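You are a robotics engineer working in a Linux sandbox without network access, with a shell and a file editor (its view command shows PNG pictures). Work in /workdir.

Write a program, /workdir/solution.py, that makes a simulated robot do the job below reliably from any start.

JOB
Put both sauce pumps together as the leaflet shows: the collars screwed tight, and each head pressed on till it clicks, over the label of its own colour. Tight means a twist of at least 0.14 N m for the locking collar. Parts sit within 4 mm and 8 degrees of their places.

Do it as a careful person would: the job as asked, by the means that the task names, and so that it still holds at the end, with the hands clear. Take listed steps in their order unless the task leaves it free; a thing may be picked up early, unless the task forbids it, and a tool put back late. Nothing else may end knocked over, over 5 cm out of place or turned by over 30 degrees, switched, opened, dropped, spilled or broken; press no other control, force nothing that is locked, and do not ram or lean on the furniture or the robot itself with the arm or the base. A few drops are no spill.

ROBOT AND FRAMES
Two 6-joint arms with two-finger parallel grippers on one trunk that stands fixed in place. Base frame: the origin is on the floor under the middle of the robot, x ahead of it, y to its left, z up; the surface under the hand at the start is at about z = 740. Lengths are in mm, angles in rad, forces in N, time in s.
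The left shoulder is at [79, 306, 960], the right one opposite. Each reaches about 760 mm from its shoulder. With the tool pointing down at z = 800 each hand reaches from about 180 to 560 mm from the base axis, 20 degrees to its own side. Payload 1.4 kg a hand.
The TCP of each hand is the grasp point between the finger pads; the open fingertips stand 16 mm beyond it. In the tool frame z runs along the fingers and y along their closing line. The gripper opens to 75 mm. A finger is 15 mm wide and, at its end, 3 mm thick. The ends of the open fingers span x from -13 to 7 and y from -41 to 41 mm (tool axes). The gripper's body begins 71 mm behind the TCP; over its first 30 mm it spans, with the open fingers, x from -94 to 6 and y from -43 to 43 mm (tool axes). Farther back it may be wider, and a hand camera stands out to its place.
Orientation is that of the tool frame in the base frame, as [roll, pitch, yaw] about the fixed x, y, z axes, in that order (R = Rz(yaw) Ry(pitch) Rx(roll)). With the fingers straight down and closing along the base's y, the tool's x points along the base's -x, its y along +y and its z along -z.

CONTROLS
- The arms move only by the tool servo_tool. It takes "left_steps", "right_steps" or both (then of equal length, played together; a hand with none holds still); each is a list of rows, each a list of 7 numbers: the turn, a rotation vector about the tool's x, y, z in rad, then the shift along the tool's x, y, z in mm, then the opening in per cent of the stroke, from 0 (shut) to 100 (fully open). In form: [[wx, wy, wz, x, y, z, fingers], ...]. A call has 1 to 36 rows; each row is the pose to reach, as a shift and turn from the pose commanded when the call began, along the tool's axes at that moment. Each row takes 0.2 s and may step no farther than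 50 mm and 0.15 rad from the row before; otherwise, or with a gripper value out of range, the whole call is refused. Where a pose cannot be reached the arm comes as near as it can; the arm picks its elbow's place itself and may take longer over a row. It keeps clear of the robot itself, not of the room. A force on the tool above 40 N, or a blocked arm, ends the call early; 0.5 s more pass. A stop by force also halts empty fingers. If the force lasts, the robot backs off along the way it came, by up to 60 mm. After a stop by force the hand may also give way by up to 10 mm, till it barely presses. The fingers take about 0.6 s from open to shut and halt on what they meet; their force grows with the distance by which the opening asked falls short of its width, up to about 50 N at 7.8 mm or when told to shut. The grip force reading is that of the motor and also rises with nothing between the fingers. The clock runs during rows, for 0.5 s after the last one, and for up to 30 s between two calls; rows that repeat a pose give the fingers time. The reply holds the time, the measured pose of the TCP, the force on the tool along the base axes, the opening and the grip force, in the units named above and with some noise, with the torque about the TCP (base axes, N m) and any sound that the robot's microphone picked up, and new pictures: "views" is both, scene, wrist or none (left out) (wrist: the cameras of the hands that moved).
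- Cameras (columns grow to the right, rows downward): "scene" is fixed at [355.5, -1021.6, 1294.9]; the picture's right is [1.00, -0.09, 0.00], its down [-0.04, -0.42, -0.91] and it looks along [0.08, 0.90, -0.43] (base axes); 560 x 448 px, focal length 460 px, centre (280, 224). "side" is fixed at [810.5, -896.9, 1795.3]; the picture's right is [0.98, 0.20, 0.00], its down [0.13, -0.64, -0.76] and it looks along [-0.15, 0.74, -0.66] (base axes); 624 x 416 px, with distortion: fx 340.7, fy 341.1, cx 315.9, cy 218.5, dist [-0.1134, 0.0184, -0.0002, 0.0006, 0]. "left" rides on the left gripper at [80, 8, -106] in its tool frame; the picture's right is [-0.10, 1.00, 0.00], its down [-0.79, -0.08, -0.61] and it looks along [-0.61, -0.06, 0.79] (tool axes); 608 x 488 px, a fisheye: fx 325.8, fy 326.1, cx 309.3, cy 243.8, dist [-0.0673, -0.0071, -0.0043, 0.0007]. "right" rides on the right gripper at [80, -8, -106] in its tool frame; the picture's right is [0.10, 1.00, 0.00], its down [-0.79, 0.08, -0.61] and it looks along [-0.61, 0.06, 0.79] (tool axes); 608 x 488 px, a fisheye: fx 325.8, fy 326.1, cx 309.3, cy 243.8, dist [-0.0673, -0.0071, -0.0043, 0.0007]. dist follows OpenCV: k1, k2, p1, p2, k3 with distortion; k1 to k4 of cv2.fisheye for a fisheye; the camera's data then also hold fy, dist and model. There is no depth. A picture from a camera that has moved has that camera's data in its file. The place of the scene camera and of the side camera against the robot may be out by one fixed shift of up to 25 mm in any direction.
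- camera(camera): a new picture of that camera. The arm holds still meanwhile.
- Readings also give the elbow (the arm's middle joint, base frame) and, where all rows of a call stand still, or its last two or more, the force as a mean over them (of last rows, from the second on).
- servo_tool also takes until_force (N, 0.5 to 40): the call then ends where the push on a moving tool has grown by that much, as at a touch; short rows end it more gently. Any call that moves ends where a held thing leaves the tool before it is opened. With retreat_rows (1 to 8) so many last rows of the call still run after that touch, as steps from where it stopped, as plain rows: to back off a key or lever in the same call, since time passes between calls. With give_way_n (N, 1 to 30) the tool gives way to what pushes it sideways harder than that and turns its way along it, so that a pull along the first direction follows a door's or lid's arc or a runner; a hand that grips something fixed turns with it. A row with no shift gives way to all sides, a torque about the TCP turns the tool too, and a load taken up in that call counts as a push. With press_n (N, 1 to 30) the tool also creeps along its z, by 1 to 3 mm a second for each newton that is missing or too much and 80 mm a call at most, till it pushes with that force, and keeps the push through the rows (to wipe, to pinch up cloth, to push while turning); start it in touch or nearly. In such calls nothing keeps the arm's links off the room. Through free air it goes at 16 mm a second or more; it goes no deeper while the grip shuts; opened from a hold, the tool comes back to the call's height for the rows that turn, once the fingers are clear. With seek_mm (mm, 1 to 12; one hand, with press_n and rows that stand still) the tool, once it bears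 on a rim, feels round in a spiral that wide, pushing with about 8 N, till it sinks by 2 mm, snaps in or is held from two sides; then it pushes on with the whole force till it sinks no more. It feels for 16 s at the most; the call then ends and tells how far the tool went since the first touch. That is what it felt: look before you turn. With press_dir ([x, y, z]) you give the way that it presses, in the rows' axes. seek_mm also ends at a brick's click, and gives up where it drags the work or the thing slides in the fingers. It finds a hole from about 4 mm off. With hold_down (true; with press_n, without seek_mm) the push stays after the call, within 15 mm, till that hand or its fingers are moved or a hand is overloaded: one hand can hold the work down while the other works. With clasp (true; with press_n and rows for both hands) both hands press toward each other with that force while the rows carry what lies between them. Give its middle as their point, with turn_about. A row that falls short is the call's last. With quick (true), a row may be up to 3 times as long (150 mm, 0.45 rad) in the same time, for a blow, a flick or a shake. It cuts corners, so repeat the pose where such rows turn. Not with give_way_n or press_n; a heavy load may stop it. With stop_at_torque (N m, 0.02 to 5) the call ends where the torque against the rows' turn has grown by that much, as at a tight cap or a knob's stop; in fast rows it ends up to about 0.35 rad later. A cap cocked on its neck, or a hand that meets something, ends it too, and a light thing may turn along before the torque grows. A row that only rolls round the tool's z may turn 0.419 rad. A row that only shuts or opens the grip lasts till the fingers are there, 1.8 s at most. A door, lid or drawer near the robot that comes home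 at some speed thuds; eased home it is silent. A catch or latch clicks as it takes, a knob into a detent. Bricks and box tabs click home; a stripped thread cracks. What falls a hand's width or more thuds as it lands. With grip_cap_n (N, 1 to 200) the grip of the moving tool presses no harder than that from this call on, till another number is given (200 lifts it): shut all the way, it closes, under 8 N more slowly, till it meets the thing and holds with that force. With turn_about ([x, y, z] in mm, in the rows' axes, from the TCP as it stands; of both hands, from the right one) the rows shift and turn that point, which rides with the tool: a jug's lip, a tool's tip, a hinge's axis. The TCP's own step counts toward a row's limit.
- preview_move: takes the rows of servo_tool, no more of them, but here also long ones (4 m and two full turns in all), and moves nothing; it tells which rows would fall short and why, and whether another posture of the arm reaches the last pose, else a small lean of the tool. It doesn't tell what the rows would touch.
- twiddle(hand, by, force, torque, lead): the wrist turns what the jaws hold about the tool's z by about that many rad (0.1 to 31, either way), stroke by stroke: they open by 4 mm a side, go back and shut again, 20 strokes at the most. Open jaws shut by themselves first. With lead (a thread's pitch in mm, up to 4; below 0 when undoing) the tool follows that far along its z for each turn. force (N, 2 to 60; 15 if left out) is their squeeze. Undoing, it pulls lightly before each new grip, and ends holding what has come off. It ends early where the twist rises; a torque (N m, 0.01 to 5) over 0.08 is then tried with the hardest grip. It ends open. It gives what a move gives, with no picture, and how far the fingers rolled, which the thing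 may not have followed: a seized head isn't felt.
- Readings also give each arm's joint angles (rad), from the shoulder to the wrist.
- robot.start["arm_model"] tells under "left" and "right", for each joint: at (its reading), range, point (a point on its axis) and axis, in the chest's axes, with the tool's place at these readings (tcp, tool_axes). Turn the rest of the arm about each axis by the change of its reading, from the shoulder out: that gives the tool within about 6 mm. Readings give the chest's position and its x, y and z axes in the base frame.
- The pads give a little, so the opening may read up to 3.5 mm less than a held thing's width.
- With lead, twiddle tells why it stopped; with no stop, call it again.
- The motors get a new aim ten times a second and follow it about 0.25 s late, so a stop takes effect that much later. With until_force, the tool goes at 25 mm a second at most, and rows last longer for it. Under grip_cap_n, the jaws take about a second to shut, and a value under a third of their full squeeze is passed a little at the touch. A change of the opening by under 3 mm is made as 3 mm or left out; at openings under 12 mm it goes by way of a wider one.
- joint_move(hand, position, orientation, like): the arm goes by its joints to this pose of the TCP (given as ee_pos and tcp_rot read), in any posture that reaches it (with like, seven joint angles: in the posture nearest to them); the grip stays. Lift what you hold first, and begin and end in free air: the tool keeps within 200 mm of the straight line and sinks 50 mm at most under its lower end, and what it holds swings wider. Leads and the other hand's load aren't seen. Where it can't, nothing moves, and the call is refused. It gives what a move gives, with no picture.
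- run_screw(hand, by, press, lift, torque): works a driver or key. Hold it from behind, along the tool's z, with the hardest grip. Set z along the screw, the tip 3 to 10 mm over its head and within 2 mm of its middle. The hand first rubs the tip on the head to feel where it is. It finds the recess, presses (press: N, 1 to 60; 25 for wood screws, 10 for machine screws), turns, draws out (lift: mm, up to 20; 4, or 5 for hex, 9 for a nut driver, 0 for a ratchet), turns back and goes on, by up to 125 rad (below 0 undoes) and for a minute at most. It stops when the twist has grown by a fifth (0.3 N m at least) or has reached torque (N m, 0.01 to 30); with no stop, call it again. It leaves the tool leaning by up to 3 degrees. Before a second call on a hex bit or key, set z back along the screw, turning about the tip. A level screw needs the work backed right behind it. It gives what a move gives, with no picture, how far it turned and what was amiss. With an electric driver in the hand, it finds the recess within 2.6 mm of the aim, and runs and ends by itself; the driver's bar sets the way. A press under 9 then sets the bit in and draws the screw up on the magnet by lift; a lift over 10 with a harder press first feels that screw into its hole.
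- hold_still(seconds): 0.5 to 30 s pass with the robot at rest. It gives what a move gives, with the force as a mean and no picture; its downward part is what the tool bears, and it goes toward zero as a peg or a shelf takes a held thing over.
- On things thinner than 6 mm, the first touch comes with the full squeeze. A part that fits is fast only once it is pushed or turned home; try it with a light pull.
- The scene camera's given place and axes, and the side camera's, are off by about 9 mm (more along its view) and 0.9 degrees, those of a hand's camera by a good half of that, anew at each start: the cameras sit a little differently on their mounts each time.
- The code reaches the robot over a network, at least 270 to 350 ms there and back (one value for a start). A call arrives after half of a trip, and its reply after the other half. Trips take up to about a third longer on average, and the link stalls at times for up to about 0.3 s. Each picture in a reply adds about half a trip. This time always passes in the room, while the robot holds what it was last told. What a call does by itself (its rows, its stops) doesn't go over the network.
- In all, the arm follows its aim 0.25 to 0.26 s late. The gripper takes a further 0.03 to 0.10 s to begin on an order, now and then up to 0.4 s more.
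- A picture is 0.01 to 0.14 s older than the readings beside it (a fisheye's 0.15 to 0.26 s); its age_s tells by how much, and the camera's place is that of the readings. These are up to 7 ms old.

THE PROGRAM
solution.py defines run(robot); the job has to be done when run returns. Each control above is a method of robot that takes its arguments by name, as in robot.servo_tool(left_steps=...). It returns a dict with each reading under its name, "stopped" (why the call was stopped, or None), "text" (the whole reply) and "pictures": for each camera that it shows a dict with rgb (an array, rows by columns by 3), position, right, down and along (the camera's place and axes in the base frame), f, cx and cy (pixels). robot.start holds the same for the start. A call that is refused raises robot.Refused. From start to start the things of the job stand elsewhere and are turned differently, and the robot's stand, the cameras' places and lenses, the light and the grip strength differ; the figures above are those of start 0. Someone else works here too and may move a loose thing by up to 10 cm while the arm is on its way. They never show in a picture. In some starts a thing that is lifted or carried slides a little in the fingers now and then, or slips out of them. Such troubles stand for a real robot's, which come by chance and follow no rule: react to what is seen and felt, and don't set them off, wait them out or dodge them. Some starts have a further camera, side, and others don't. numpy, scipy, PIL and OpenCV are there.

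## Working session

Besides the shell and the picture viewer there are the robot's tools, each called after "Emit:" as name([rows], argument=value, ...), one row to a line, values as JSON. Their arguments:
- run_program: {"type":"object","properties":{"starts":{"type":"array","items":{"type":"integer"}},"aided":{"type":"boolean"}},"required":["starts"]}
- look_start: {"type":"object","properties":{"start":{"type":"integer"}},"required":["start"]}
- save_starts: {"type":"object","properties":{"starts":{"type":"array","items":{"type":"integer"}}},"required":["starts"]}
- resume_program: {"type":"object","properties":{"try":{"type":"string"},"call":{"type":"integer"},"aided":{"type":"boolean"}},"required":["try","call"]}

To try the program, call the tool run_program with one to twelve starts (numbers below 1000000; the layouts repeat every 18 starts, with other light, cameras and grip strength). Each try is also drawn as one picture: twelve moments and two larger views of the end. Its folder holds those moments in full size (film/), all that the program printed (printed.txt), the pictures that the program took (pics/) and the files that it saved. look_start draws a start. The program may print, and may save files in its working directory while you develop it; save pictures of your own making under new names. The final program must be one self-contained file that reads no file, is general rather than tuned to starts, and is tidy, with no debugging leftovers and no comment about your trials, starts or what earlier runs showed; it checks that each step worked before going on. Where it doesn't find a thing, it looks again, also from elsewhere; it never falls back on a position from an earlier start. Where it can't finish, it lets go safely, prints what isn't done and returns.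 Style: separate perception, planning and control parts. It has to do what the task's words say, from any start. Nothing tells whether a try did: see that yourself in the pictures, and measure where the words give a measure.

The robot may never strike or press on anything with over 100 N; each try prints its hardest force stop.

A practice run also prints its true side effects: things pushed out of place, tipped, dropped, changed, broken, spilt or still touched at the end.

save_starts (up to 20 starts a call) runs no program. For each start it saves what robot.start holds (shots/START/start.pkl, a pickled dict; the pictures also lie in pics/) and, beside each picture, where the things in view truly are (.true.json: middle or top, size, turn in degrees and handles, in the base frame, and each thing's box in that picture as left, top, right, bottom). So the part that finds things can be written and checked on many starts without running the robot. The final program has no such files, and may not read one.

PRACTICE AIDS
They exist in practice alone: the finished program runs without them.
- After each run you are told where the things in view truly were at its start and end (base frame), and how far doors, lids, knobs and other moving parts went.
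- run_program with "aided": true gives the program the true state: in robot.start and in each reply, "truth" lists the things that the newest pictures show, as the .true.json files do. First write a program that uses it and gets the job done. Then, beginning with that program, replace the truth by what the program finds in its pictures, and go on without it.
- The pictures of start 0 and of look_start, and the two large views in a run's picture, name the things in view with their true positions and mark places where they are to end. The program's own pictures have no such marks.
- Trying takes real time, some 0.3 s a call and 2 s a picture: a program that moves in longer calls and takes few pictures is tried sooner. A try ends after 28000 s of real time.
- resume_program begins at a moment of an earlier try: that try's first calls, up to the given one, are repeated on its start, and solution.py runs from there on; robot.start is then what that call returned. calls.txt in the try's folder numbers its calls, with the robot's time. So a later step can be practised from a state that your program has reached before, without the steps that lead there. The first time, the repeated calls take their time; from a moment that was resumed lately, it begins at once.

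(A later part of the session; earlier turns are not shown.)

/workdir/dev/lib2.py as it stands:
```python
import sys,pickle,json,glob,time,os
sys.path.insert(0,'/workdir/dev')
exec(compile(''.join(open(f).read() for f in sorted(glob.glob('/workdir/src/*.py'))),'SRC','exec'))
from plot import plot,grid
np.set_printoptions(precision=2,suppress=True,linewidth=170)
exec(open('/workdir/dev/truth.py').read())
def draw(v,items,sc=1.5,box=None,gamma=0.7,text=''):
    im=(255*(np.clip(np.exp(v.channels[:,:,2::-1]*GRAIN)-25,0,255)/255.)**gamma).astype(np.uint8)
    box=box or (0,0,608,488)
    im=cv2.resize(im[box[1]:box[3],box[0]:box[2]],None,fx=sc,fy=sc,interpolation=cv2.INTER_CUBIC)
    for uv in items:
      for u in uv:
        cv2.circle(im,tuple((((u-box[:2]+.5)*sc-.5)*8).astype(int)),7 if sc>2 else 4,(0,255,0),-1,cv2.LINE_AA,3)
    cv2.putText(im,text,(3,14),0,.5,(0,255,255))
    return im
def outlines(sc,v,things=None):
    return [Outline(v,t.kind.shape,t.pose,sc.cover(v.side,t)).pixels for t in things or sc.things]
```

```bash
cd /workdir; cat src/c_shapes.py src/d_view.py
```

```text
# ======================================================================
# Perception: what the things look like
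# ======================================================================

# The contrast to expect at an edge. Where both of its faces show, the cues before SEAM count as ANY;
# a RIM's top is lighter than its wall, and a LIP is lighter than all that shows beside it.
ANY, DARK, RED, YELLOW, CREAM, SEAM, WIRE, RIM, LIP = range(9)


def rounded_rectangle(half_x, half_y, radius=0.0, middle=(0, 0)):
    """Corner points, anticlockwise."""
    corners = []
    for k, (sx, sy) in enumerate(((1, 1), (-1, 1), (-1, -1), (1, -1))):
        for a in (k + np.linspace(0, 1, 4 if radius > 6 else 2 if radius else 1)) * np.pi / 2:
            corners.append((sx * (half_x - radius) + radius * np.cos(a), sy * (half_y - radius) + radius * np.sin(a)))
    return np.array(corners) + middle


class Shape:
    """The edges that a thing shows and the solids with which it hides others; origin at its foot.

    An edge point is a row of: place, tangent, the normals of the two faces that meet there,
    the way out of the thing, the contrast to expect (cue), and the length that it stands for.
    """

    def __init__(self, spacing=2.5):
        self.spacing = spacing
        self.rows = []
        self.cones = []
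        self.solids = []

    def edge(self, start, end, face, other_face, cue, out=None):
        start, end = np.asarray(start, float), np.asarray(end, float)
        length = np.linalg.norm(end - start)
        count = max(1, round(length / self.spacing))
        out = unit(np.add(face, other_face)) if out is None else out
        for k in range(count):
            place = start + (end - start) * (k + 0.5) / count
            self.rows.append(np.r_[place, (end - start) / length, face, other_face, out, cue, length / count])

    def rim(self, outline, z, cue, face=EZ, hole=False, painted=False):
        """A level edge round an outline."""
        for a, b in zip(outline, np.roll(outline, -1, 0)):
            side = unit([b[1] - a[1], a[0] - b[0], 0]) * (-1 if hole else 1)
            self.edge((*a, z), (*b, z), face, 0 * side if painted else side, cue, side if painted else None)

    def prism(self, outline, bottom, top, cue, foot=True, top_outline=None, top_cue=None):
        top_outline = outline if top_outline is None else top_outline
        self.rim(top_outline, top, cue if top_cue is None else top_cue)
        if foot:
            self.rim(outline, bottom, cue, -EZ)
        sides = [unit([b[1] - a[1], a[0] - b[0], 0]) for a, b in zip(outline, np.roll(outline, -1, 0))]
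        for k, (low, high) in enumerate(zip(outline, top_outline)):
            self.edge((*low, bottom), (*high, top), sides[k - 1], sides[k], cue)
        self.solids.append(Solid([(*corner, bottom) for corner in outline] + [(*corner, top) for corner in top_outline]))

    def ring(self, radius, z, cue, face=(0, 1), other_face=(1, 0), frame=np.eye(4)):
        """A circular edge; the faces' normals are given as (outward, upward)."""
        count = max(16, round(2 * np.pi * radius / self.spacing * 1.3))
        for a in np.arange(count) * 2 * np.pi / count:
            radial = frame[:3, :3] @ (np.cos(a), np.sin(a), 0)
            first, second = (f[0] * radial + f[1] * frame[:3, 2] for f in (face, other_face))
            self.rows.append(np.r_[frame[:3, 3] + radius * radial + z * frame[:3, 2], np.cross(frame[:3, 2], radial),
                                   first, second, unit(first + second), cue, 2 * np.pi * radius / count])

    def rounded_corners(self, half_x, half_y, radius, bottom, top, cue):
        for k, (sx, sy) in enumerate(((1, 1), (-1, 1), (-1, -1), (1, -1))):
            frame = upright(sx * (half_x - radius), sy * (half_y - radius), 0, (k + 0.5) * np.pi / 2)
            self.cones.append((frame, radius, radius, bottom, top, (1, 0), cue, np.pi / 4))

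    def turned(self, radius, bottom, top, cue, top_radius=None, frame=np.eye(4), ends=(True, True)):
        """A cylinder or cone."""
        top_radius = top_radius or radius
        wall = unit([top - bottom, radius - top_radius])
        self.cones.append((frame, radius, top_radius, bottom, top, wall, cue, np.pi))
        self.solids.append(drum(radius, bottom, top, frame, top_radius))
        if ends[0]:
            self.ring(radius, bottom, cue, (0, -1), wall, frame)
        if ends[1]:
            self.ring(top_radius, top, cue, (0, 1), wall, frame)

    def seen_from(self, eye):
        """Place, tangent, way out, cue and length of the edge points that face the eye."""
        if isinstance(self.rows, list):
            self.rows = np.array(self.rows).reshape(-1, 17)
        sight = unit(eye - self.rows[:, :3])
        first, second = (sight * self.rows[:, 6:9]).sum(1), (sight * self.rows[:, 9:12]).sum(1)
        rows = self.rows[:, [0, 1, 2, 3, 4, 5, 12, 13, 14, 15, 16]]
        crease = (first > 0) & (second > 0)
        rows[np.where(crease, rows[:, 9] < SEAM, rows[:, 9] == RIM), 9] = ANY
        rows[crease, 6:9] = unit(self.rows[crease, 9:12] - self.rows[crease, 6:9])
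        rows[crease, 10] *= 0.5
        parts = [rows[(np.maximum(first, second) > 0.03) & ~(crease & (np.minimum(first, second) < 0.2))]]
        for frame, radius, top_radius, bottom, top, wall, cue, arc in self.cones:
            x, y, z = apply(inverse(frame), eye)
            cosine = (radius - wall[1] / wall[0] * (z - bottom)) / (np.hypot(x, y) + 1e-9)
            if abs(cosine) > 0.95:
                continue
            count = max(1, round((top - bottom) / self.spacing))
            sides = wrap(np.arctan2(y, x) + np.arccos(cosine) * np.array([1, -1]))
            for a in sides[np.abs(sides) <= arc]:
                radial = np.array([np.cos(a), np.sin(a), 0])
                start, end = apply(frame, [radius * radial + bottom * EZ, top_radius * radial + top * EZ])
                places = start + np.outer((np.arange(count) + 0.5) / count, end - start)
                rest = np.r_[unit(end - start), frame[:3, :3] @ radial, cue, (top - bottom) / count]
                parts.append(np.c_[places, np.tile(rest, (count, 1))])
        return np.vstack(parts)

    def bulk(self, place):
        return Bulk((solid, place) for solid in self.solids)


class Group:
    """Shapes at their places, as one shape."""

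    def __init__(self, members):
        self.members = members

    def seen_from(self, eye):
        parts = [shape.seen_from(apply(inverse(place), eye)) for shape, place in self.members]
        for rows, (_, place) in zip(parts, self.members):
            rows[:, :9] = rows[:, :9] @ block_diag(*[place[:3, :3].T] * 3) + np.r_[place[:3, 3], np.zeros(6)]
        return np.vstack(parts)

    def bulk(self, place):
        return Bulk((solid, place @ own) for shape, own in self.members for solid in shape.solids)


TABLE = 740.0
TRAY_FLOOR = 4.0
TRAY_HALF = np.array([130.5, 161.9])
CUPS = {"piston": (12, 5, 14.0), "spring": (85, 60, 14.0), "barrel": (12, 100, 17.7)}
BAY_X = {"yellow": -52.3, "red": 52.3}


def stand_shape():
    shape = Shape(5)
    shape.prism(rounded_rectangle(105, 65), 0, 50, SEAM, foot=False)
    for x in BAY_X.values():
        shape.rim(rounded_rectangle(30.6, 44.6, 0, (x, 0)), 50, SEAM, hole=True)
    shape.spacing = 2.5
    for x, cue in ((BAY_X["yellow"], YELLOW), (BAY_X["red"], RED)):
        shape.rim(rounded_rectangle(42, 6.75, 0, (x, -55.4)), 50.2, cue, painted=True)
        label = rounded_rectangle(41.8, 15.8, 0, (x, 27.4))
        for a, b in zip(label, np.roll(label, -1, 0)):
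            shape.edge((a[0], -65.2, a[1]), (b[0], -65.2, b[1]), -EY, 0 * EY, cue, unit([b[1] - a[1], 0, a[0] - b[0]]))
    return shape


def tray_shape(sign):
    """The left tray (sign 1) or its mirror image."""
    shape = Shape(6)
    outline = rounded_rectangle(*TRAY_HALF, 15.4)
    shape.rim(outline, 12.15, DARK)
    shape.rim(outline, 1, DARK, -EZ)
    for axis, end in itertools.product((0, 1), (1, -1)):
        low, high = np.r_[-TRAY_HALF, 0], np.r_[TRAY_HALF, 12]
        low[axis], high[axis] = sorted(end * (TRAY_HALF[axis] - np.array([0, 8])))
        shape.solids.append(block(low, high, 8.0))
    shape.spacing = 2.5
    for x, y, radius in CUPS.values():
        shape.turned(radius, TRAY_FLOOR, 15.7, ANY, frame=pose((sign * x, y, 0)))
    return shape


def jar_shape():
    shape = Shape(3)
    outline = rounded_rectangle(29, 43, 2.7)
    shape.rim(outline, 0, ANY, -EZ)
    shape.rim(outline, 105, RIM)
    shape.rim(rounded_rectangle(26.4, 40.4, 1.5), 105, LIP, hole=True)
    shape.rounded_corners(29, 43, 2.7, 0, 105, ANY)
    shape.solids.append(Solid([(*corner, z) for corner in outline for z in (0, 105)]))
    return shape


def lid_shape():
    shape = Shape(3)
    shape.prism(rounded_rectangle(24.6, 38.7), 0, 6, DARK, top_outline=rounded_rectangle(25.8, 39.8))
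    shape.prism(rounded_rectangle(29, 43), 6, 14, DARK, top_cue=ANY)
    shape.ring(13.4, 14, ANY, (0, 1), (-1, 0))
    for sign in (1, -1):
        shape.prism(rounded_rectangle(16, 3, 0, (0, sign * 22)), 14, 21, ANY,
                    top_outline=rounded_rectangle(16, 2, 0, (0, sign * 23)))
    return shape


def barrel_shape():
    shape = Shape(2.5)
    shape.turned(13, 0, 80, ANY, ends=(True, False))
    shape.prism(rounded_rectangle(18, 18), 80, 87.7, ANY)
    shape.turned(13.1, 87.7, 110, ANY, ends=(False, True))
    shape.ring(10.9, 110, ANY, (0, 1), (-1, 0))
    return shape


def spring_shape():
    shape = Shape(3)
    shape.turned(8.8, 0, 60, WIRE)
    return shape


def piston_shape():
    shape = Shape(2)
    shape.turned(9.8, 0, 20, CREAM)
    shape.turned(6.05, 20, 76.7, CREAM, ends=(False, True))
    shape.turned(4.6, 76.7, 87.8, CREAM, ends=(False, True))
    return shape


def collar_shape():
    shape = Shape(2)
    shape.turned(18.9, 0, 16, DARK, ends=(True, False))
    shape.ring(18.9, 16, ANY)
    shape.ring(7, 16, ANY, (0, 1), (-1, 0))
    return shape


def head_shape(cue):
    """Its spout points along -y."""
    shape = Shape(2)
    shape.turned(14.8, 0, 23.6, cue, ends=(True, False))
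    shape.ring(14.8, 23.6, cue, unit([1, 1]), (1, 0))
    shape.turned(14.8, 23.6, 28, cue, 10.9, ends=(False, True))
    root, bend, tip = np.array([(0, 0, 19.3), (0, -49.7, 19.3), (0, -55.5, 9.75)])
    shape.turned(3.85, 15, 49.7, cue, frame=pointing(root, bend - root), ends=(False, False))
    shape.turned(3.85, 2, np.linalg.norm(tip - bend), cue, frame=pointing(bend, tip - bend), ends=(False, True))
    return shape


def fingers_shape(opening):
    """The fingers' outline as their own camera sees it, in tool axes."""
    lines = [(EY, [(7, 2.7, 14.5), (7, 7.2, -9), (7, 13, -25), (7, 21.6, -45)]), (EZ, [(5.2, 0.3, 16.1), (5.2, 2, 16.1)])]
    if opening > 20:
        lines.append((-EY, [(-7.6, 0, 14), (-23.5, 0.4, -3.8), (-45.3, 2, -28)]))
    shape = Shape(1.5)
    for (out, corners), mirror in itertools.product(lines, ((1, 1, 1), (1, -1, 1))):
        corners = (np.array(corners) + EY * opening / 2) * mirror
        for start, end in zip(corners, corners[1:]):
            shape.edge(start, end, EX, 0 * EX, ANY, out * mirror)
    return shape


# folds: how many turns about its axis leave it the same (0: it is round).
Kind = namedtuple("Kind", "name shape height folds")
STAND = Kind("stand", stand_shape(), 50, 1)
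TRAYS = {"left": Kind("left tray", tray_shape(1), 12, 1), "right": Kind("right tray", tray_shape(-1), 12, 1)}
JAR = Kind("jar", jar_shape(), 105, 2)
LID = Kind("lid", lid_shape(), 21, 2)
BARREL = Kind("barrel", barrel_shape(), 110, 4)
SPRING = Kind("spring", spring_shape(), 60, 0)
PISTON = Kind("piston", piston_shape(), 88, 0)
COLLAR = Kind("collar", collar_shape(), 16, 0)
HEADS = {"red": Kind("red head", head_shape(RED), 28, 1), "yellow": Kind("yellow head", head_shape(YELLOW), 28, 1)}


# ======================================================================
# Perception: pictures and the edges in them
# ======================================================================

BRIGHTNESS = np.array([1, 1, 1, 0]) / 3
# By cue: the mix of log colours and texture that rises on the way out of the thing, and the slope of a clear edge.
CUE_MIX = np.array([BRIGHTNESS, BRIGHTNESS, (-0.9, 1.15, -0.25, 0), (0.15, -0.95, 0.8, 0), (-0.5, -0.5, 1, 0),
                    BRIGHTNESS, (0, 0, 0, -1), -BRIGHTNESS, -BRIGHTNESS], np.float32)
CUE_SLOPE = np.array([0.04, 0.05, 0.06, 0.06, 0.025, 0.04, 0.012, 0.04, 0.04])
UNSIGNED = (ANY, SEAM)
PROFILE_STEP = 0.5
# To save memory, pictures are kept as whole multiples of this, and maps of edges as bytes.
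GRAIN = np.float32(1 / 4096)
WAYS = np.array([np.cos(np.arange(16) * np.pi / 8), np.sin(np.arange(16) * np.pi / 8)], np.float32)


def interpolate(image, pixels):
    return cv2.remap(image, pixels.astype(np.float32), None, cv2.INTER_LINEAR, borderMode=cv2.BORDER_REPLICATE)


class View:
    """A picture of a hand camera, with the readings that go with it."""

    def __init__(self, picture, side, stances):
        self.side, self.stances = side, stances
        self.focal = np.array([picture["f"], picture.get("fy", picture["f"])])
        self.centre = np.array([picture["cx"], picture["cy"]])
        self.distortion = np.asarray(picture["dist"], float)
        colours = np.log(np.asarray(picture["rgb"], np.float32) + 25)
        grey = colours.mean(-1)
        detail = cv2.GaussianBlur(grey, (0, 0), 0.7) - cv2.GaussianBlur(grey, (0, 0), 2.5)
        texture = cv2.GaussianBlur(np.minimum(np.abs(detail), 0.15), (0, 0), 2.0)
        self.channels = np.rint(np.dstack([colours, texture]) / GRAIN).astype(np.int16)
        self.size = np.array(grey.shape[::-1])
        self.camera = pose(picture["position"], np.array([picture[k] for k in ("right", "down", "along")]).T)
        self.cover = Bulk()

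    def _stretch(self, angle):
        square = angle * angle
        k = self.distortion
        return 1 + square * (k[0] + square * (k[1] + square * (k[2] + square * k[3])))

    def project(self, points):
        local = (np.asarray(points, float) - self.camera[:3, 3]) @ self.camera[:3, :3]
        off = np.hypot(local[..., 0], local[..., 1]) + 1e-9
        angle = np.minimum(np.arctan2(off, local[..., 2]), 1.4)
        return self.centre + self.focal * local[..., :2] * (angle * self._stretch(angle) / off)[..., None]

    def rays(self, pixels):
        flat = (np.asarray(pixels, float) - self.centre) / self.focal
        off = np.linalg.norm(flat, axis=-1) + 1e-9
        angle = off
        for _ in range(8):
            angle = np.minimum(off / self._stretch(angle), 1.4)
        local = np.concatenate([flat * (np.sin(angle) / off)[..., None], np.cos(angle)[..., None]], -1)
        return local @ self.camera[:3, :3].T

    def in_frame(self, pixels, border=4):
        inside = ((pixels > border) & (pixels < self.size - 1 - border)).all(-1)
        return inside & (np.linalg.norm((pixels - self.centre) / self.focal, axis=-1) < 0.93)

    def pixel_rates(self, points):
        """How each point's pixel moves with the point: n x 2 x 3."""
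        return np.stack([self.project(points + d / 2) - self.project(points - d / 2) for d in np.eye(3)], -1)

    def sample(self, pixels):
        """The log colours and the texture at some pixels."""
        return interpolate(self.channels, pixels) * GRAIN

    def edge_profiles(self, pixels, normals, cues, reach):
        """The edge strength (1: clear) along each normal, from -reach to reach pixels."""
        pad = 6
        count = int(np.ceil(reach / PROFILE_STEP))
        steps = np.arange(-count - pad, count + pad + 1) * PROFILE_STEP
        line = pixels[:, None] + normals[:, None] * steps[:, None]
        along = (normals[:, ::-1] * (1, -1))[:, None]
        values = sum(self.sample(line + along * k) for k in (-1.2, 0, 1.2)) / 3
        if (cues == WIRE).any():
            strip = np.array([self.sample(line + along * k) for k in np.arange(-8, 8.1, 1.6)]) @ BRIGHTNESS
            values[..., 3] = np.minimum(np.abs(np.diff(strip, 2, axis=0)), 0.2).mean(0)
        slope = ndimage.gaussian_filter1d(values, 1.4, axis=1, order=1) / PROFILE_STEP
        bend = ndimage.gaussian_filter1d(values[..., :3], 2.0, axis=1, order=2, truncate=6) / PROFILE_STEP ** 2
        signed = np.maximum(np.einsum("nkc,nc->nk", slope, CUE_MIX[cues]), 0)
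        unsigned = np.sqrt((slope[..., :3] ** 2 + 2.5 * (cues == SEAM)[:, None, None] * bend ** 2).mean(-1))
        strength = np.where(np.isin(cues, UNSIGNED)[:, None], unsigned, signed) / CUE_SLOPE[cues][:, None]
        return steps[pad:-pad], strength[:, pad:-pad]

    def nearest_edges(self, pixels, normals, cues, reach):
        """How far out the best edge within reach lies from each pixel, and how clear it is (0 to 1)."""
        steps, strength = self.edge_profiles(pixels, normals, cues, reach + 0.5)
        inner = strength[:, 1:-1]
        peaks = (inner >= strength[:, :-2]) & (inner > strength[:, 2:])
        merit = peaks * np.sqrt(inner) * np.exp(-0.5 * (steps[1:-1] / (0.6 * reach)) ** 2)
        best = merit.argmax(1) + 1
        before, peak, after = (strength[np.arange(len(best)), best + k] for k in (-1, 0, 1))
        offsets = steps[best] + PROFILE_STEP * np.clip(0.5 * (before - after) / (before - 2 * peak + after - 1e-9), -1, 1)
        return offsets, (merit.max(1) > 0) * peak ** 2 / (peak ** 2 + 0.5)


def oriented_edges(channels, cue):
    """Edge strength (0 to 255) for each of sixteen ways of the normal."""
    level = cv2.GaussianBlur(channels @ CUE_MIX[cue], (0, 0), 0.7)
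    slope = np.dstack([cv2.Sobel(level, cv2.CV_32F, *order) / 8 for order in ((1, 0), (0, 1))])
    size = np.linalg.norm(slope, axis=-1, keepdims=True) + np.float32(1e-6)
    agreement = ((slope / size).reshape(-1, 2) @ WAYS).reshape(*level.shape, 16)
    if cue in UNSIGNED:
        np.abs(agreement, out=agreement)
    agreement -= 0.8
    agreement *= 5 * 255 * size ** 2 / (size ** 2 + np.float32(0.6 * CUE_SLOPE[cue]) ** 2)
    return agreement.clip(0, 255, out=agreement).astype(np.uint8)


def spread_out(maps, halve=False):
    maps = cv2.dilate(maps, np.ones((3, 3), np.uint8))
    return np.ascontiguousarray(maps[::2, ::2]) if halve else cv2.GaussianBlur(maps, (0, 0), 0.9)


def way_of(normals):
    return np.rint(np.arctan2(normals[:, 1], normals[:, 0]) * 8 / np.pi).astype(int) % 16


class Outline:
    """The edge points of a shape that a view should show, and how they move with the shape's twist."""

    def __init__(self, view, shape, place, cover):
        eye = view.camera[:3, 3]
        rows = shape.seen_from(apply(inverse(place), eye))
        points = apply(place, rows[:, :3])
        shown = np.flatnonzero(view.in_frame(view.project(points)))
        shown = shown[~shape.bulk(place).hides(eye, points[shown], -0.4)]
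        shown = shown[~cover.hides(eye, points[shown], 1.2)]
        self.view, self.rows, self.cues = view, rows[shown], rows[shown, 9].astype(int)
        self.move_to(place)

    def move_to(self, place):
        levers, tangents, outs = (self.rows[:, k:k + 3] @ place[:3, :3].T for k in (0, 3, 6))
        self.pixels = self.view.project(levers + place[:3, 3])
        rates = self.view.pixel_rates(levers + place[:3, 3])
        tangents, outs = (np.einsum("nij,nj->ni", rates, v) for v in (tangents, outs))
        normals = unit(tangents[:, ::-1] * (1, -1))
        self.normals = normals * np.where((normals * outs).sum(1) < 0, -1, 1)[:, None]
        self.weights = np.minimum(1, np.linalg.norm(tangents, axis=1) * self.rows[:, 10] / 5)
        self.rates = np.concatenate([rates, np.cross(levers[:, None], rates)], -1)
        self.normal_rates = np.einsum("ni,nij->nj", self.normals, self.rates)

    def doubt(self, covariance):
        """How many pixels the edges may be off."""
        return np.sqrt(np.percentile(((self.normal_rates @ covariance) * self.normal_rates).sum(1), 80))

    def search(self, covariance):
        """The twist that lays the outline best on the picture's edges, by a swarm of guesses from coarse to fine."""
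        chance = np.random.default_rng(0)
        doubt = self.doubt(covariance)
        top_level = int(np.clip(np.log2(doubt / 1.5), 0, 3))
        some = chance.permutation(len(self.pixels))[:260]
        root = np.linalg.cholesky(covariance + np.eye(6) * 1e-10)
        rates, ways, cues = self.rates[some] @ root, way_of(self.normals[some]), self.cues[some]
        weights = self.weights[some] * np.where(cues == ANY, 1, 1.5)
        low = np.maximum(self.pixels.min(0) - 3.5 * doubt - 6, 0).astype(int)
        high = (self.pixels.max(0) + 3.5 * doubt + 6).astype(int)
        crop = self.view.channels[low[1]:high[1], low[0]:high[0]] * GRAIN
        pyramids = {cue: [oriented_edges(crop, cue)] for cue in set(cues)}
        for pyramid, _ in itertools.product(pyramids.values(), range(top_level)):
            pyramid.append(spread_out(pyramid[-1], halve=True))
        count = 300 * (1 + top_level)
        guesses = chance.normal(size=(count * (2 + top_level), 6)) * 1.2
        guesses[0] = 0
        firmness = np.einsum("nij,nik->jk", rates, rates) / len(rates)
        for level in range(top_level, -1, -1):
            maps = {cue: spread_out(pyramid[level]) for cue, pyramid in pyramids.items()}
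            for narrow in (1.6, 1.0, 0.6):
                moved = (guesses @ rates.reshape(-1, 6).T).reshape(len(guesses), -1, 2) + self.pixels[some] - low
                cells = np.rint(moved / 2 ** level).astype(np.int32)
                scores = -(0.002 + 0.3 / self.weights.sum()) * (guesses ** 2).sum(1)
                for cue, strengths in maps.items():
                    of_cue = cues == cue
                    across = cells[:, of_cue, 0].clip(0, strengths.shape[1] - 1)
                    down = cells[:, of_cue, 1].clip(0, strengths.shape[0] - 1)
                    scores += strengths[down, across, ways[of_cue]] @ weights[of_cue] / (255 * weights.sum())
                best = guesses[np.argsort(-scores)[:20]]
                scatter = np.linalg.cholesky(np.linalg.inv(6 * firmness / (narrow * 2 ** level) ** 2 + 5 * np.eye(6)))
                guesses = np.vstack([best, best[chance.integers(0, 20, count)] + chance.normal(size=(count, 6)) @ scatter.T])
        return root @ best[0]


# The twist that fits best, what the picture tells of it (as information matrix and vector),
# the share of the expected edges that were found, and how much edge was expected.
Fit = namedtuple("Fit", "twist information evidence quality extent")
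NO_FIT = Fit(np.zeros(6), np.zeros((6, 6)), np.zeros(6), 0.0, 0.0)
PIXEL_NOISE = 0.6
EDGE_BIAS = 0.3


def joint_quality(fits, doubt=1.0):
    """The quality of several fits together, the lower the less they have seen."""
    return sum(fit.quality * fit.extent for fit in fits) / (sum(fit.extent for fit in fits) + doubt)


def fit_shape(view, shape, place, covariance, cover):
    """Fits a shape that is expected at a place, within the covariance of its twist."""
    outline = Outline(view, shape, place, cover)
    twist = np.zeros(6)
    for least in (1.3, 8.0):
        if outline.weights.sum() > 6 and outline.doubt(covariance) > least:
            twist = twist + outline.search(covariance / (1 if least < 2 else 16))
            outline = Outline(view, shape, nudged(place, twist), cover)
    if outline.weights.sum() <= 6:
        return NO_FIT
    prior = block_diag(np.linalg.inv(covariance + np.diag([1e-4] * 3 + [1e-8] * 3)), EDGE_BIAS ** -2)
    for reach in (3.0, 2.2, 1.8):
        offsets, clearness = view.nearest_edges(outline.pixels, outline.normals, outline.cues, reach)
        rates = np.c_[outline.normal_rates, np.where(outline.cues == WIRE, 3, 1)]
        misses = offsets
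        offsets = offsets + rates[:, :6] @ twist
        for _ in range(3):
            weights = outline.weights * clearness / (1 + (misses / (0.33 * reach * rates[:, 6] ** 0.5)) ** 2)
            weighted = rates.T * weights / PIXEL_NOISE ** 2
            information, evidence = weighted @ rates, weighted @ offsets
            solution = np.linalg.solve(information + prior, evidence)
            misses = offsets - rates @ solution
        twist = solution[:6]
        outline.move_to(nudged(place, twist))
    of_bias = information[:6, 6] / (information[6, 6] + prior[6, 6])
    found = outline.weights @ (clearness * (np.abs(misses) < rates[:, 6] ** 0.5)) / outline.weights.sum()
    return Fit(twist, information[:6, :6] - np.outer(of_bias, information[6, :6]), evidence[:6] - of_bias * evidence[6],
               found, outline.weights.sum())
```

```bash
cd /workdir; cat dev/x_harness.py dev/ck.py dev/vw.py dev/mos.py; ls runs/044_start206 | head -30; ls runs/044_start206/pics | head -80; head -c 5000 runs/044_start206/log.txt
```

```text
def _doubt_between(self, thing, other, point):
    rates = (about(point) @ (self._rates(thing) - self._rates(other)))[:3]
    return rates @ self.covariance @ rates.T
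Scene.doubt_between=_doubt_between

# ---------------- dev harness ----------------
import re, sys, resource, pickle, io, os, time, traceback, glob, builtins
np.set_printoptions(precision=2,suppress=True,linewidth=200)
ALLK={k.name:k for k in (STAND,*TRAYS.values(),JAR,LID,BARREL,SPRING,PISTON,COLLAR,*HEADS.values())}
class Proxy:
    def __init__(s,robot,n=0): s.robot=robot;s.n=n;s.start=robot.start;s.Refused=robot.Refused;s.last=None;s.truth=[]
    def __getattr__(s,name):
        f=getattr(s.robot,name)
        def g(**k):
            try: r=f(**k)
            except s.Refused as e:
                log('REFUSED',name,e);raise
            s.n+=1;s.last=r if 'time' in r else s.last
            extra=[l for l in r['text'].split('\n') if not l.startswith(('time','left_','right_','chest','camera','picture','head pan'))and l.strip() and 'joints allow' not in l]
            extra=[l for l in extra if not l.startswith('stops so far')]
            if name!='camera' and (r['stopped'] or extra): log('   !',name,r['stopped'],extra,r['left_grip_width'],r['right_grip_width'])
            if 'truth' in r and r.get('pictures'): s.truth=r['truth']['things'] if isinstance(r['truth'],dict) else r['truth']
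            return r
        return g
T0=(time.time(),time.process_time());PX=[None];LOGF=[None];JOB=[None]
def log(*a):
    if LOGF[0] is None: LOGF[0]=open('log.txt','w')
    builtins.print('%4d'%(PX[0].n if PX[0] else 0),*[round(x,2) if isinstance(x,float) else x for x in a],file=LOGF[0],flush=True)
def print(*a):
    log('>>>',*a)
    if a[0]=='Snag:':
        tb=traceback.extract_tb(a[1].__traceback__);log('    at',' > '.join(f.name for f in tb if f.name not in('g','persist')))
        log('    truth',all_truth());checkpoint(JOB[0],'snag')
    if a[0]!='Done:': builtins.print(PX[0].n,*a)
class Pk(pickle.Pickler):
    def persistent_id(s,o):
        if isinstance(o,Proxy): return ('robot',0)
        if isinstance(o,Kind): return ('kind',o.name)
        if isinstance(o,type) and globals().get(o.__name__) is o and o.__module__==Scene.__module__: return ('cls',o.__name__)
class Upk(pickle.Unpickler):
    def persistent_load(s,p): return PX[0] if p[0]=='robot' else ALLK[p[1]] if p[0]=='kind' else globals()[p[1]]
def checkpoint(job,tag):
    for a in job.scene.arms.values(): a.lens.channels=None
    views,job.eyes.first_views=job.eyes.first_views,[]
    with open(f'ck_{PX[0].n}.pkl','wb') as f: Pk(f).dump(job)
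    job.eyes.first_views=views
    log('CHECKPOINT',tag,'rss',resource.getrusage(resource.RUSAGE_SELF).ru_maxrss//1024,'t',PX[0].last and PX[0].last.get('time'),'wall %.0f cpu %.0f'%(time.time()-T0[0],time.process_time()-T0[1]))
def restore(path):
    PX[0].n=int(path.split('_')[-1][:-4]);job=Upk(open(path,'rb')).load()
    for s in job.seats: s.fitting=FITTINGS[s.part.kind]
    return job
def wrapm(cls,name,after=None,before=None):
    f=getattr(cls,name)
    def g(self,*a,**k):
        if before: before(self,*a,**k)
        r=f(self,*a,**k)
        if after: after(self,r,*a,**k)
        return r
    setattr(cls,name,g)
LOOKS=[]
def keep_look(scene,v,focus=()):
    LOOKS.append(dict(n=PX[0].n,side=v.side,camera=v.camera,lens=(v.focal,v.centre,v.distortion),things=[(t.kind.name,t.pose,t in focus,t.lost,t.holder and t.holder.side) for t in scene.things],
        tools={s:(a.tool,a.stance.opening) for s,a in scene.arms.items()},truth=PX[0].truth))
def after_look(self,r,hand,*focus):
    v,F=r
    log('  look',hand.side[0],' '.join('%s%s:%.2f/%d'%('*' if t in focus else '',t.kind.name.replace(' ','')[:7],f.quality,f.extent) for t,f in F.items() if t in focus or f.extent>20 and f.quality<.5 and 'tray' not in t.kind.name))
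    keep_look(self.scene,v,focus)
wrapm(Eyes,'look',after_look)
def rel(seat):
    d=difference(seat.part.pose,seat.at(0));return 'off %s rot %s'%(d[:3].round(1),np.degrees(d[3:]).round(1))
def fmt(t): return '%s %s y%.0f t%.0f'%(t['name'].split()[-1][:3],np.array(t['centre']).round().astype(int),t.get('yaw',0),t.get('tilt',0))
def tru(part):
    c=[t for t in PX[0].truth if part.kind.name.split()[-1] in t['name'] and 'centre' in t]
    return fmt(min(c,key=lambda t:np.linalg.norm(t['centre']-part.middle))) if c else ''
def all_truth(): return ' '.join(fmt(t) for t in PX[0].truth if 'centre' in t)
def fz(hand): return 'F %s M %s'%(hand.wrench[:3].round(1),hand.wrench[3:].round(2))
def at_mouth(s): return (difference(s.part.pose,s.seat.at(0))[:3]-s.hand.arc(s.part.pose[:3,3])[:3]*s.seat.height)[:2]
wrapm(Fitter,'measure',lambda s,r,*a,**k:log(' measured',rel(s.seat),'q %.2f'%r,'sd',np.sqrt(np.diag(s.scene.doubt_between(s.part,s.seat.support,s.part.pose[:3,3]))).round(2),'st %.1f'%np.degrees(tilt_of(s.seat.support.pose)),'|',tru(s.part),tru(s.seat.support)))
wrapm(Fitter,'take_aim',lambda s,r,*a,**k:log(' aimed',rel(s.seat),'at mouth',at_mouth(s)))
wrapm(Fitter,'call_watcher',lambda s,r:s.watcher or log('NO WATCHER'))
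_jq=joint_quality
def joint_quality(fits,doubt=1.0):
    r=_jq(fits,doubt)
    if sys._getframe(1).f_code.co_name=='check_spring': LOOKS.extend(dict(n=-PX[0].n-k/10,dummy=1) for k in range(len(fits)));log(' spring shows',float(r),[round(f.extent) for f in fits],tru(cur().part))
    return r
def cur(): return JOB[0].steps[0]
wrapm(Hand,'dip',lambda s,r,*a:log(' dipped',rel(cur().seat),'at mouth',at_mouth(cur()),fz(s)))
def after_slide(s,r,target,pace=.4,force=None,point=None):
    if force is not None and JOB[0].steps and isinstance(cur(),Fitter): log(' lowered',force,rel(cur().seat),fz(s))
wrapm(Hand,'slide',after_slide)
wrapm(Handler,'grip',lambda s,r,part,hold,t:log(' gripped',s.worker.arm.stance.opening,PX[0].last[s.worker.side+'_grasp_force'],'place',part.place[:3,3].round(1),fz(s.worker)))
wrapm(Handler,'take',before=lambda s,part,leg,*a:log('TAKE',part.kind.name,leg.arm.side,'at',part.pose[:3,3].round(),'tilt %.0f pitch %.0f cost %.1f h %.0f'%(np.degrees(tilt_of(part.pose)),-np.degrees(np.arcsin(leg.grip[2,0])),leg.cost,leg.hold.height)))
wrapm(Handler,'set_down',before=lambda s,spot:log('SET DOWN',spot[:3,3].round(),'tilt %.0f'%np.degrees(tilt_of(spot))),after=lambda s,r,spot:log('   now',all_truth()))
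wrapm(Scene,'take_bearings',lambda s,f,v,t:log('   bearings %.2f/%d'%(f.quality,f.extent),(f.twist*[1,1,1,1e3,1e3,1e3]).round(1),'ASTRAY' if s.covariance[s.arms[v.side].slot,s.arms[v.side].slot][30,30]>1.5 else ''))
def log_loosen(s,t,c):
    if np.array_equal(c,t.slack()): log('   SHIFTED',t.kind.name)
    if np.array_equal(c,9*t.slack()): log('   SHIFTED FAR',t.kind.name)
wrapm(Scene,'loosen',before=log_loosen)
def logged(fn):
    def g(scene,plan,kind,*a):
        r=fn(scene,plan,kind,*a)
        log('  finds',fn.__name__[:5],kind.name,len(plan.views),'views',' '.join('%s/t%.0f:%.2f'%(apply(p,EZ*kind.height/2).round().astype(int),np.degrees(tilt_of(p)),q) for p,q in sorted(r,key=lambda e:-e[1])[:3]));return r
    return g
standing_places,toppled_places=logged(standing_places),logged(toppled_places)
wrapm(Job,'persist',before=lambda s,a:checkpoint(s,s.steps[0].name if s.steps else 'start'))
def start_harness(robot,ck=None):
    PX[0]=Proxy(robot)
    JOB[0]=restore(ck) if ck else Job(PX[0])
    return JOB[0]
def end_harness():
    pickle.dump(LOOKS,open('looks.pkl','wb'))
TW=[]
wrapm(Screwer,'twist',lambda s,r:TW.append('%.2f'%r))
def after_turn(s,r): log(' stroke %.0f tight %s total %.0f idle %.2f z %.1f'%(np.degrees(r),s.tight,np.degrees(s.turned),np.median(s.idle_moments),s.seat.height),' '.join(TW),fz(s.hand));TW.clear()
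wrapm(Screwer,'turn',after_turn)
wrapm(Screwer,'check',before=lambda s:log('SCREWED',s.hand.side,'pitch %.0f sweep %.0f'%(np.degrees(s.stroke.pitch),np.degrees(s.stroke.sweep)),rel(s.seat),tru(s.collar)))
def run_dev(robot,ck=None,recover=False):
    job=start_harness(robot,ck)
    try:
        try:
            if not job.seats: job.prepare()
            if recover:
                try: job.recover()
                except Snag as snag: print('Snag:',snag)
            job.work()
        except Snag as snag: print('Giving up:',snag)
        except Exception: log(traceback.format_exc());checkpoint(job,'crash');builtins.print(traceback.format_exc()[-600:])
        job.finish()
    except Exception: log(traceback.format_exc())
    checkpoint(job,'end');end_harness()
# load a checkpoint offline
exec(open('/workdir/dev/lib2.py').read())
ALLK={k.name:k for k in (STAND,*TRAYS.values(),JAR,LID,BARREL,SPRING,PISTON,COLLAR,*HEADS.values())}
class Upk(pickle.Unpickler):
    def persistent_load(s,p): return None if p[0]=='robot' else ALLK[p[1]] if p[0]=='kind' else globals()[p[1]]
def load_ck(run,n):
    job=Upk(open(f'/workdir/runs/{run}/ck_{n}.pkl','rb')).load()
    for s in job.seats: s.fitting=FITTINGS[s.part.kind]
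    for a in job.scene.arms.values():
        if not hasattr(a,'barred'): a.barred=[];a.lens.size=np.array([608,488])
    return job
# usage: vw.py run n1,n2,.. [half-size] [scale] [overlay 0/1] [cols]
exec(open('/workdir/dev/lib2.py').read())
ALLK={k.name:k for k in (STAND,*TRAYS.values(),JAR,LID,BARREL,SPRING,PISTON,COLLAR,*HEADS.values())}
def load_looks(run):
    d=glob.glob(f'/workdir/runs/{run}*')[0];L=pickle.load(open(d+'/looks.pkl','rb'))
    pics=sorted(glob.glob(d+'/pics/*.png'),key=lambda f:int(os.path.basename(f).split('_')[0]))
    if 'k' in L[0]:
        for l in L: l['file']=pics[l['k']]
    else:
        for l,p in zip(L,pics[-len(L):]): l['file']=p
    return {l['n']:l for l in L}
def view_of(l):
    f,c,dist=l['lens']
    v=View(dict(rgb=cv2.imread(l['file'])[:,:,::-1],f=f[0],fy=f[1],cx=c[0],cy=c[1],dist=dist,position=l['camera'][:3,3],right=l['camera'][:3,0],down=l['camera'][:3,1],along=l['camera'][:3,2]),l['side'],None)
    return v
def cover_of(l,but):
    return Bulk([pc for i,(n,p,fo,lost,h) in enumerate(l['things']) if i!=but and not lost for pc in ALLK[n].shape.bulk(p).pieces]+[pc for t,o in l['tools'].values() for pc in gripper_bulk(t,o).pieces])
def show(l,half=90,sc=2.5,overlay=1):
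    v=view_of(l);fo=[(n,p) for n,p,f,_,h in l['things'] if f]
    held=[(n,p) for n,p,f,_,h in l['things'] if h]
    items=[Outline(v,ALLK[n].shape,p,cover_of(l,i)).pixels for i,(n,p,f,lost,h) in enumerate(l['things']) if not lost] if overlay else []
    box=None
    if half and fo:
        n,p=(held or fo)[-1];u=v.project(apply(p,EZ*(8 if held else ALLK[n].height*float(os.environ.get("ZF",.6)))));u=np.clip(u,(half,half*.8),(608-half,488-half*.8)).astype(int)
        box=(u[0]-half,u[1]-int(half*.8),u[0]+half,u[1]+int(half*.8))
    return draw(v,items,sc,box,0.7,'%d %s'%(l['n'],l['side']))
if __name__=='__main__':
    a=sys.argv;L=load_looks(a[1]);half=int(a[3]) if len(a)>3 else 90;sc=float(a[4]) if len(a)>4 else 2.5
    ov=[int(c) for c in a[5]] if len(a)>5 else [1]
    cv2.imwrite('/workdir/v/a.jpg',grid([show(L[int(n)],half,sc,o) for n in a[2].split(',') for o in ov],int(a[6]) if len(a)>6 else 2),[1,88])
import sys,glob,cv2,numpy as np
run=sys.argv[1];ns=sys.argv[2].split(',');cols=int(sys.argv[3]) if len(sys.argv)>3 else 4;sc=float(sys.argv[4]) if len(sys.argv)>4 else 0.6
ims=[]
for n in ns:
    f=glob.glob(f'runs/{run}/pics/{int(n):03d}_*.png')[0];im=cv2.imread(f)
    im=cv2.resize(im,None,fx=sc,fy=sc,interpolation=cv2.INTER_AREA if sc<1 else cv2.INTER_CUBIC);cv2.putText(im,f.split('/')[-1][:-4],(5,18),0,0.55,(0,255,0),2);ims.append(im)
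while len(ims)%cols: ims.append(0*ims[0])
cv2.imwrite('v/a.jpg',np.vstack([np.hstack(ims[i:i+cols]) for i in range(0,len(ims),cols)]),[1,88])
calls.txt
ck_0.pkl
ck_76.pkl
ck_82.pkl
ck_84.pkl
film
film.png
log.txt
looks.pkl
pics
printed.txt
solution.py
000_left.json
000_left.png
000_right.json
000_right.png
000_scene.json
000_scene.png
000_side.json
000_side.png
005_left.json
005_left.png
008_left.json
008_left.png
010_left.json
010_left.png
013_left.json
013_left.png
016_left.json
016_left.png
019_left.json
019_left.png
021_left.json
021_left.png
024_left.json
024_left.png
028_right.json
028_right.png
031_right.json
031_right.png
033_right.json
033_right.png
036_right.json
036_right.png
039_right.json
039_right.png
042_right.json
042_right.png
044_right.json
044_right.png
047_right.json
047_right.png
054_left.json
054_left.png
058_left.json
058_left.png
062_right.json
062_right.png
065_right.json
065_right.png
067_right.json
067_right.png
071_right.json
071_right.png
074_left.json
074_left.png
077_left.json
077_left.png
081_right.json
081_right.png
085_left.json
085_left.png
089_right.json
089_right.png
092_left.json
092_left.png
095_left.json
095_left.png
099_right.json
099_right.png
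102_right.json
102_right.png
107_right.json
107_right.png
110_left.json
110_left.png
   0 CHECKPOINT start rss 109 t None wall 0 cpu 0
  36   finds stand yellow head 16 views [ 267 -249  758]/t0:0.84 [ 632 -103  754]/t0:0.19 [285 294 758]/t0:0.17
  36   finds stand red head 16 views [285 294 758]/t0:0.88 [ 282 -518  754]/t0:0.26 [ 625 -138  754]/t0:0.21
  36   finds stand jar 16 views [430 430 796]/t0:0.83 [ 438 -349  796]/t0:0.72 [ 426 -536  792]/t0:0.36
  36   finds stand lid 16 views [282 396 754]/t0:0.81 [ 287 -349  754]/t0:0.80 [292 413 754]/t0:0.43
  36   finds stand barrel 16 views [ 398 -440  795]/t0:0.69 [462 353 799]/t0:0.56 [ 296 -529  795]/t0:0.32
  39    bearings 0.69/273 [-2.4  3.  -0.2 -2.9 -5.5  8.7] 
  39   look l 
  39   finds stand collar 17 views [350 257 752]/t0:0.89 [ 322 -198  752]/t0:0.88 [445 275 752]/t0:0.33
  39   finds stand piston 17 views [369 331 788]/t0:0.73 [ 359 -264  788]/t0:0.25 [ 372 -506  784]/t0:0.23
  39   finds toppl piston 17 views [ 632 -113  751]/t90:0.32 [ 346 -269  789]/t20:0.20
  39   finds stand spring 17 views [439 272 774]/t0:0.83 [ 411 -193  774]/t0:0.79 [ 293 -518  770]/t0:0.38
  42    bearings 0.76/532 [-2.1  2.3 -1.4  0.1 -6.7 -0.2] 
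  42   look l 
  45    bearings 0.60/520 [ -1.5  -0.8  -2.1  -6.6 -12.5   5.1] 
  45   look r 
  45   finds stand piston 19 views [ 373 -506  784]/t0:0.30 [ 359 -264  788]/t0:0.29 [ 287 -509  784]/t0:0.17
  45   finds toppl piston 19 views [ 632 -113  751]/t90:0.32 [ 347 -271  789]/t19:0.21
  47    bearings 0.62/130 [-2.9  1.5 -0.  -3.7  0.1 -7.8] 
  47   look r 
  49    bearings 0.69/486 [ -3.2   2.3  -0.5 -10.7  -2.4  -4. ] 
  49   look r 
  49   finds stand piston 21 views [ 357 -266  788]/t0:0.37 [ 372 -505  784]/t0:0.28 [ 302 -542  784]/t0:0.00
  49   finds toppl piston 21 views [ 357 -266  788]/t1:0.34 [ 631 -113  752]/t90:0.32 [697  95 759]/t102:0.25
  51    bearings 0.70/414 [-0.3  0.6 -0.5 -3.2 -7.8  2. ] 
  51   look r 
  54    bearings 0.83/523 [-1.1  0.2  0.5  2.   0.5  0.2] 
  54   look l 
  56    bearings 0.78/160 [  1.4  -5.2  -1.6  -2.2  -4.8 -12.7] 
  56   look l 
  59    bearings 0.70/180 [-2.   1.5 -1.2  4.3  0.  -1.1] 
  59   look r 
  62    bearings 0.84/380 [ -1.1   1.9   4.7   1.1 -15.4   1.4] 
  62   look l 
  65    bearings 0.78/484 [-2.3  1.7 -1.  -7.9 -2.  -4. ] 
  65   look r 
  68    bearings 0.81/259 [ -1.1   1.9   0.5  -9.2 -10.2   4. ] 
  68   look l 
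  70    bearings 0.79/395 [-2.6  2.5  1.3  4.4 -5.2  8.9] 
  70   look l 
  73    bearings 0.76/323 [-2.   0.5  1.3 -3.4 -8.3  3.9] 
  73   look r 
  76    bearings 0.79/207 [ 0.7 -1.8 -0.2  5.1 -0.9  1.9] 
  76   look r 
  76   finds stand piston 31 views [ 357 -266  788]/t0:0.40 [ 372 -506  784]/t0:0.27 [688  92 784]/t0:0.16
  76   finds toppl piston 31 views [ 355 -266  792]/t1:0.41 [ 634 -124  751]/t99:0.32
  76 >>> Snag: the piston was not found
  76     at survey > search
  76     truth sta [386  75 765] y-178 t0 jar [433 430 796] y-78 t0 lid [287 398 754] y-78 t0 bar [465 353 799] y-78 t0 spr [442 274 774] y-78 t0 pis [373 333 788] y-78 t0 jar [ 438 -345  796] y-90 t0 lid [ 288 -345  754] y-90 t0 bar [ 398 -436  795] y79 t0 spr [ 413 -190  774] y-90 t0 pis [ 358 -263  788] y-90 t0 col [353 259 752] y12 t0 hea [ 246 -245  758] y-90 t0 col [ 323 -195  752] y0 t0 hea [267 292 758] y-78 t0 tra [365 344 749] y-78 t0
  76 CHECKPOINT snag rss 282 t 329.1 wall 618 cpu 105
  77   finds stand piston 31 views [ 357 -266  788]/t0:0.40 [ 372 -506  784]/t0:0.27 [688  92 784]/t0:0.16
  77   finds toppl piston 31 views [ 355 -266  792]/t1:0.41 [ 635 -117  747]/t97:0.27
  77   finds stand piston 31 views [ 357 -266  788]/t0:0.40 [ 372 -506  784]/t0:0.27 [688  92 784]/t0:0.16
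  77   finds toppl piston 31 views [ 355 -266  792]/t1:0.41 [ 635 -117  747]/t97:0.27
  77   finds stand piston 31 views [ 357 -266  788]/t0:0.40 [ 372 -506  784]/t0:0.26 [687  92 784]/t0:0.15
  77   finds toppl piston 31 views [ 355 -266  792]/t1:0.41 [ 634 -119  748]/t97:0.31
  79    bearings 0.39/104 [ 0.1 -1.4 -0.7 -6.9  1.2 -2.9] 
  79   look r lid:0.39/104
  82    bearings 0.86/527 [-0.3 -1.7  0.6 -2.8  2.2  0.9] 
  82   look l 
  82   finds stand piston 33 views [ 357 -266  788]/t0:0.40 [ 372 -506  784]/t0:0.26 [687  92 784]/t0:0.15
  82   finds toppl piston 33 views [ 355 -266  792]/t1:0.41 [ 634 -119  748]/t97:0.31
  82 >>> Snag: the piston was not found
  82     at survey > search
  82     truth sta [386  75 765] y-178 t0 jar [433 430 796] y-78 t0 lid [287 398 754] y-78 t0 bar [465 353 799] y-78 t0 spr [442 274 774] y-78 t0 pis [373 333 788] y-78 t0 jar [ 438 -345  796] y-90 t0 lid [ 288 -345  754] y-90 t0 bar [ 398 -436  795] y79 t0 spr [ 413 -190  774] y-90 t0 pis [ 358 -263  788] y-90 t0 col [353 259 752] y12 t0 hea [ 246 -245  758] y-90 t0 col [ 323 -195  752] y0 t0 hea [267 292 758] y-78 t0 tra [365 344 749] y-78 t0
  82 CHECKPOINT snag rss 288 t 399.2 wall 748 cpu 162
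  84   finds stand piston 33 views [ 357 -266  788]/t0:0.40 [688  91 784]/t0:0.18 [676  66 784]/t0:0.16
  84   finds toppl piston 33 views [ 355 -266  792]/t1:0.41 [ 634 -124  751]/t99:0.3
```

```bash
cd /workdir; python dev/mos.py 044_start206 28,31,33,36,39,42,44,47,62,65,67,71 4 0.7
```

```text
(no output)
```

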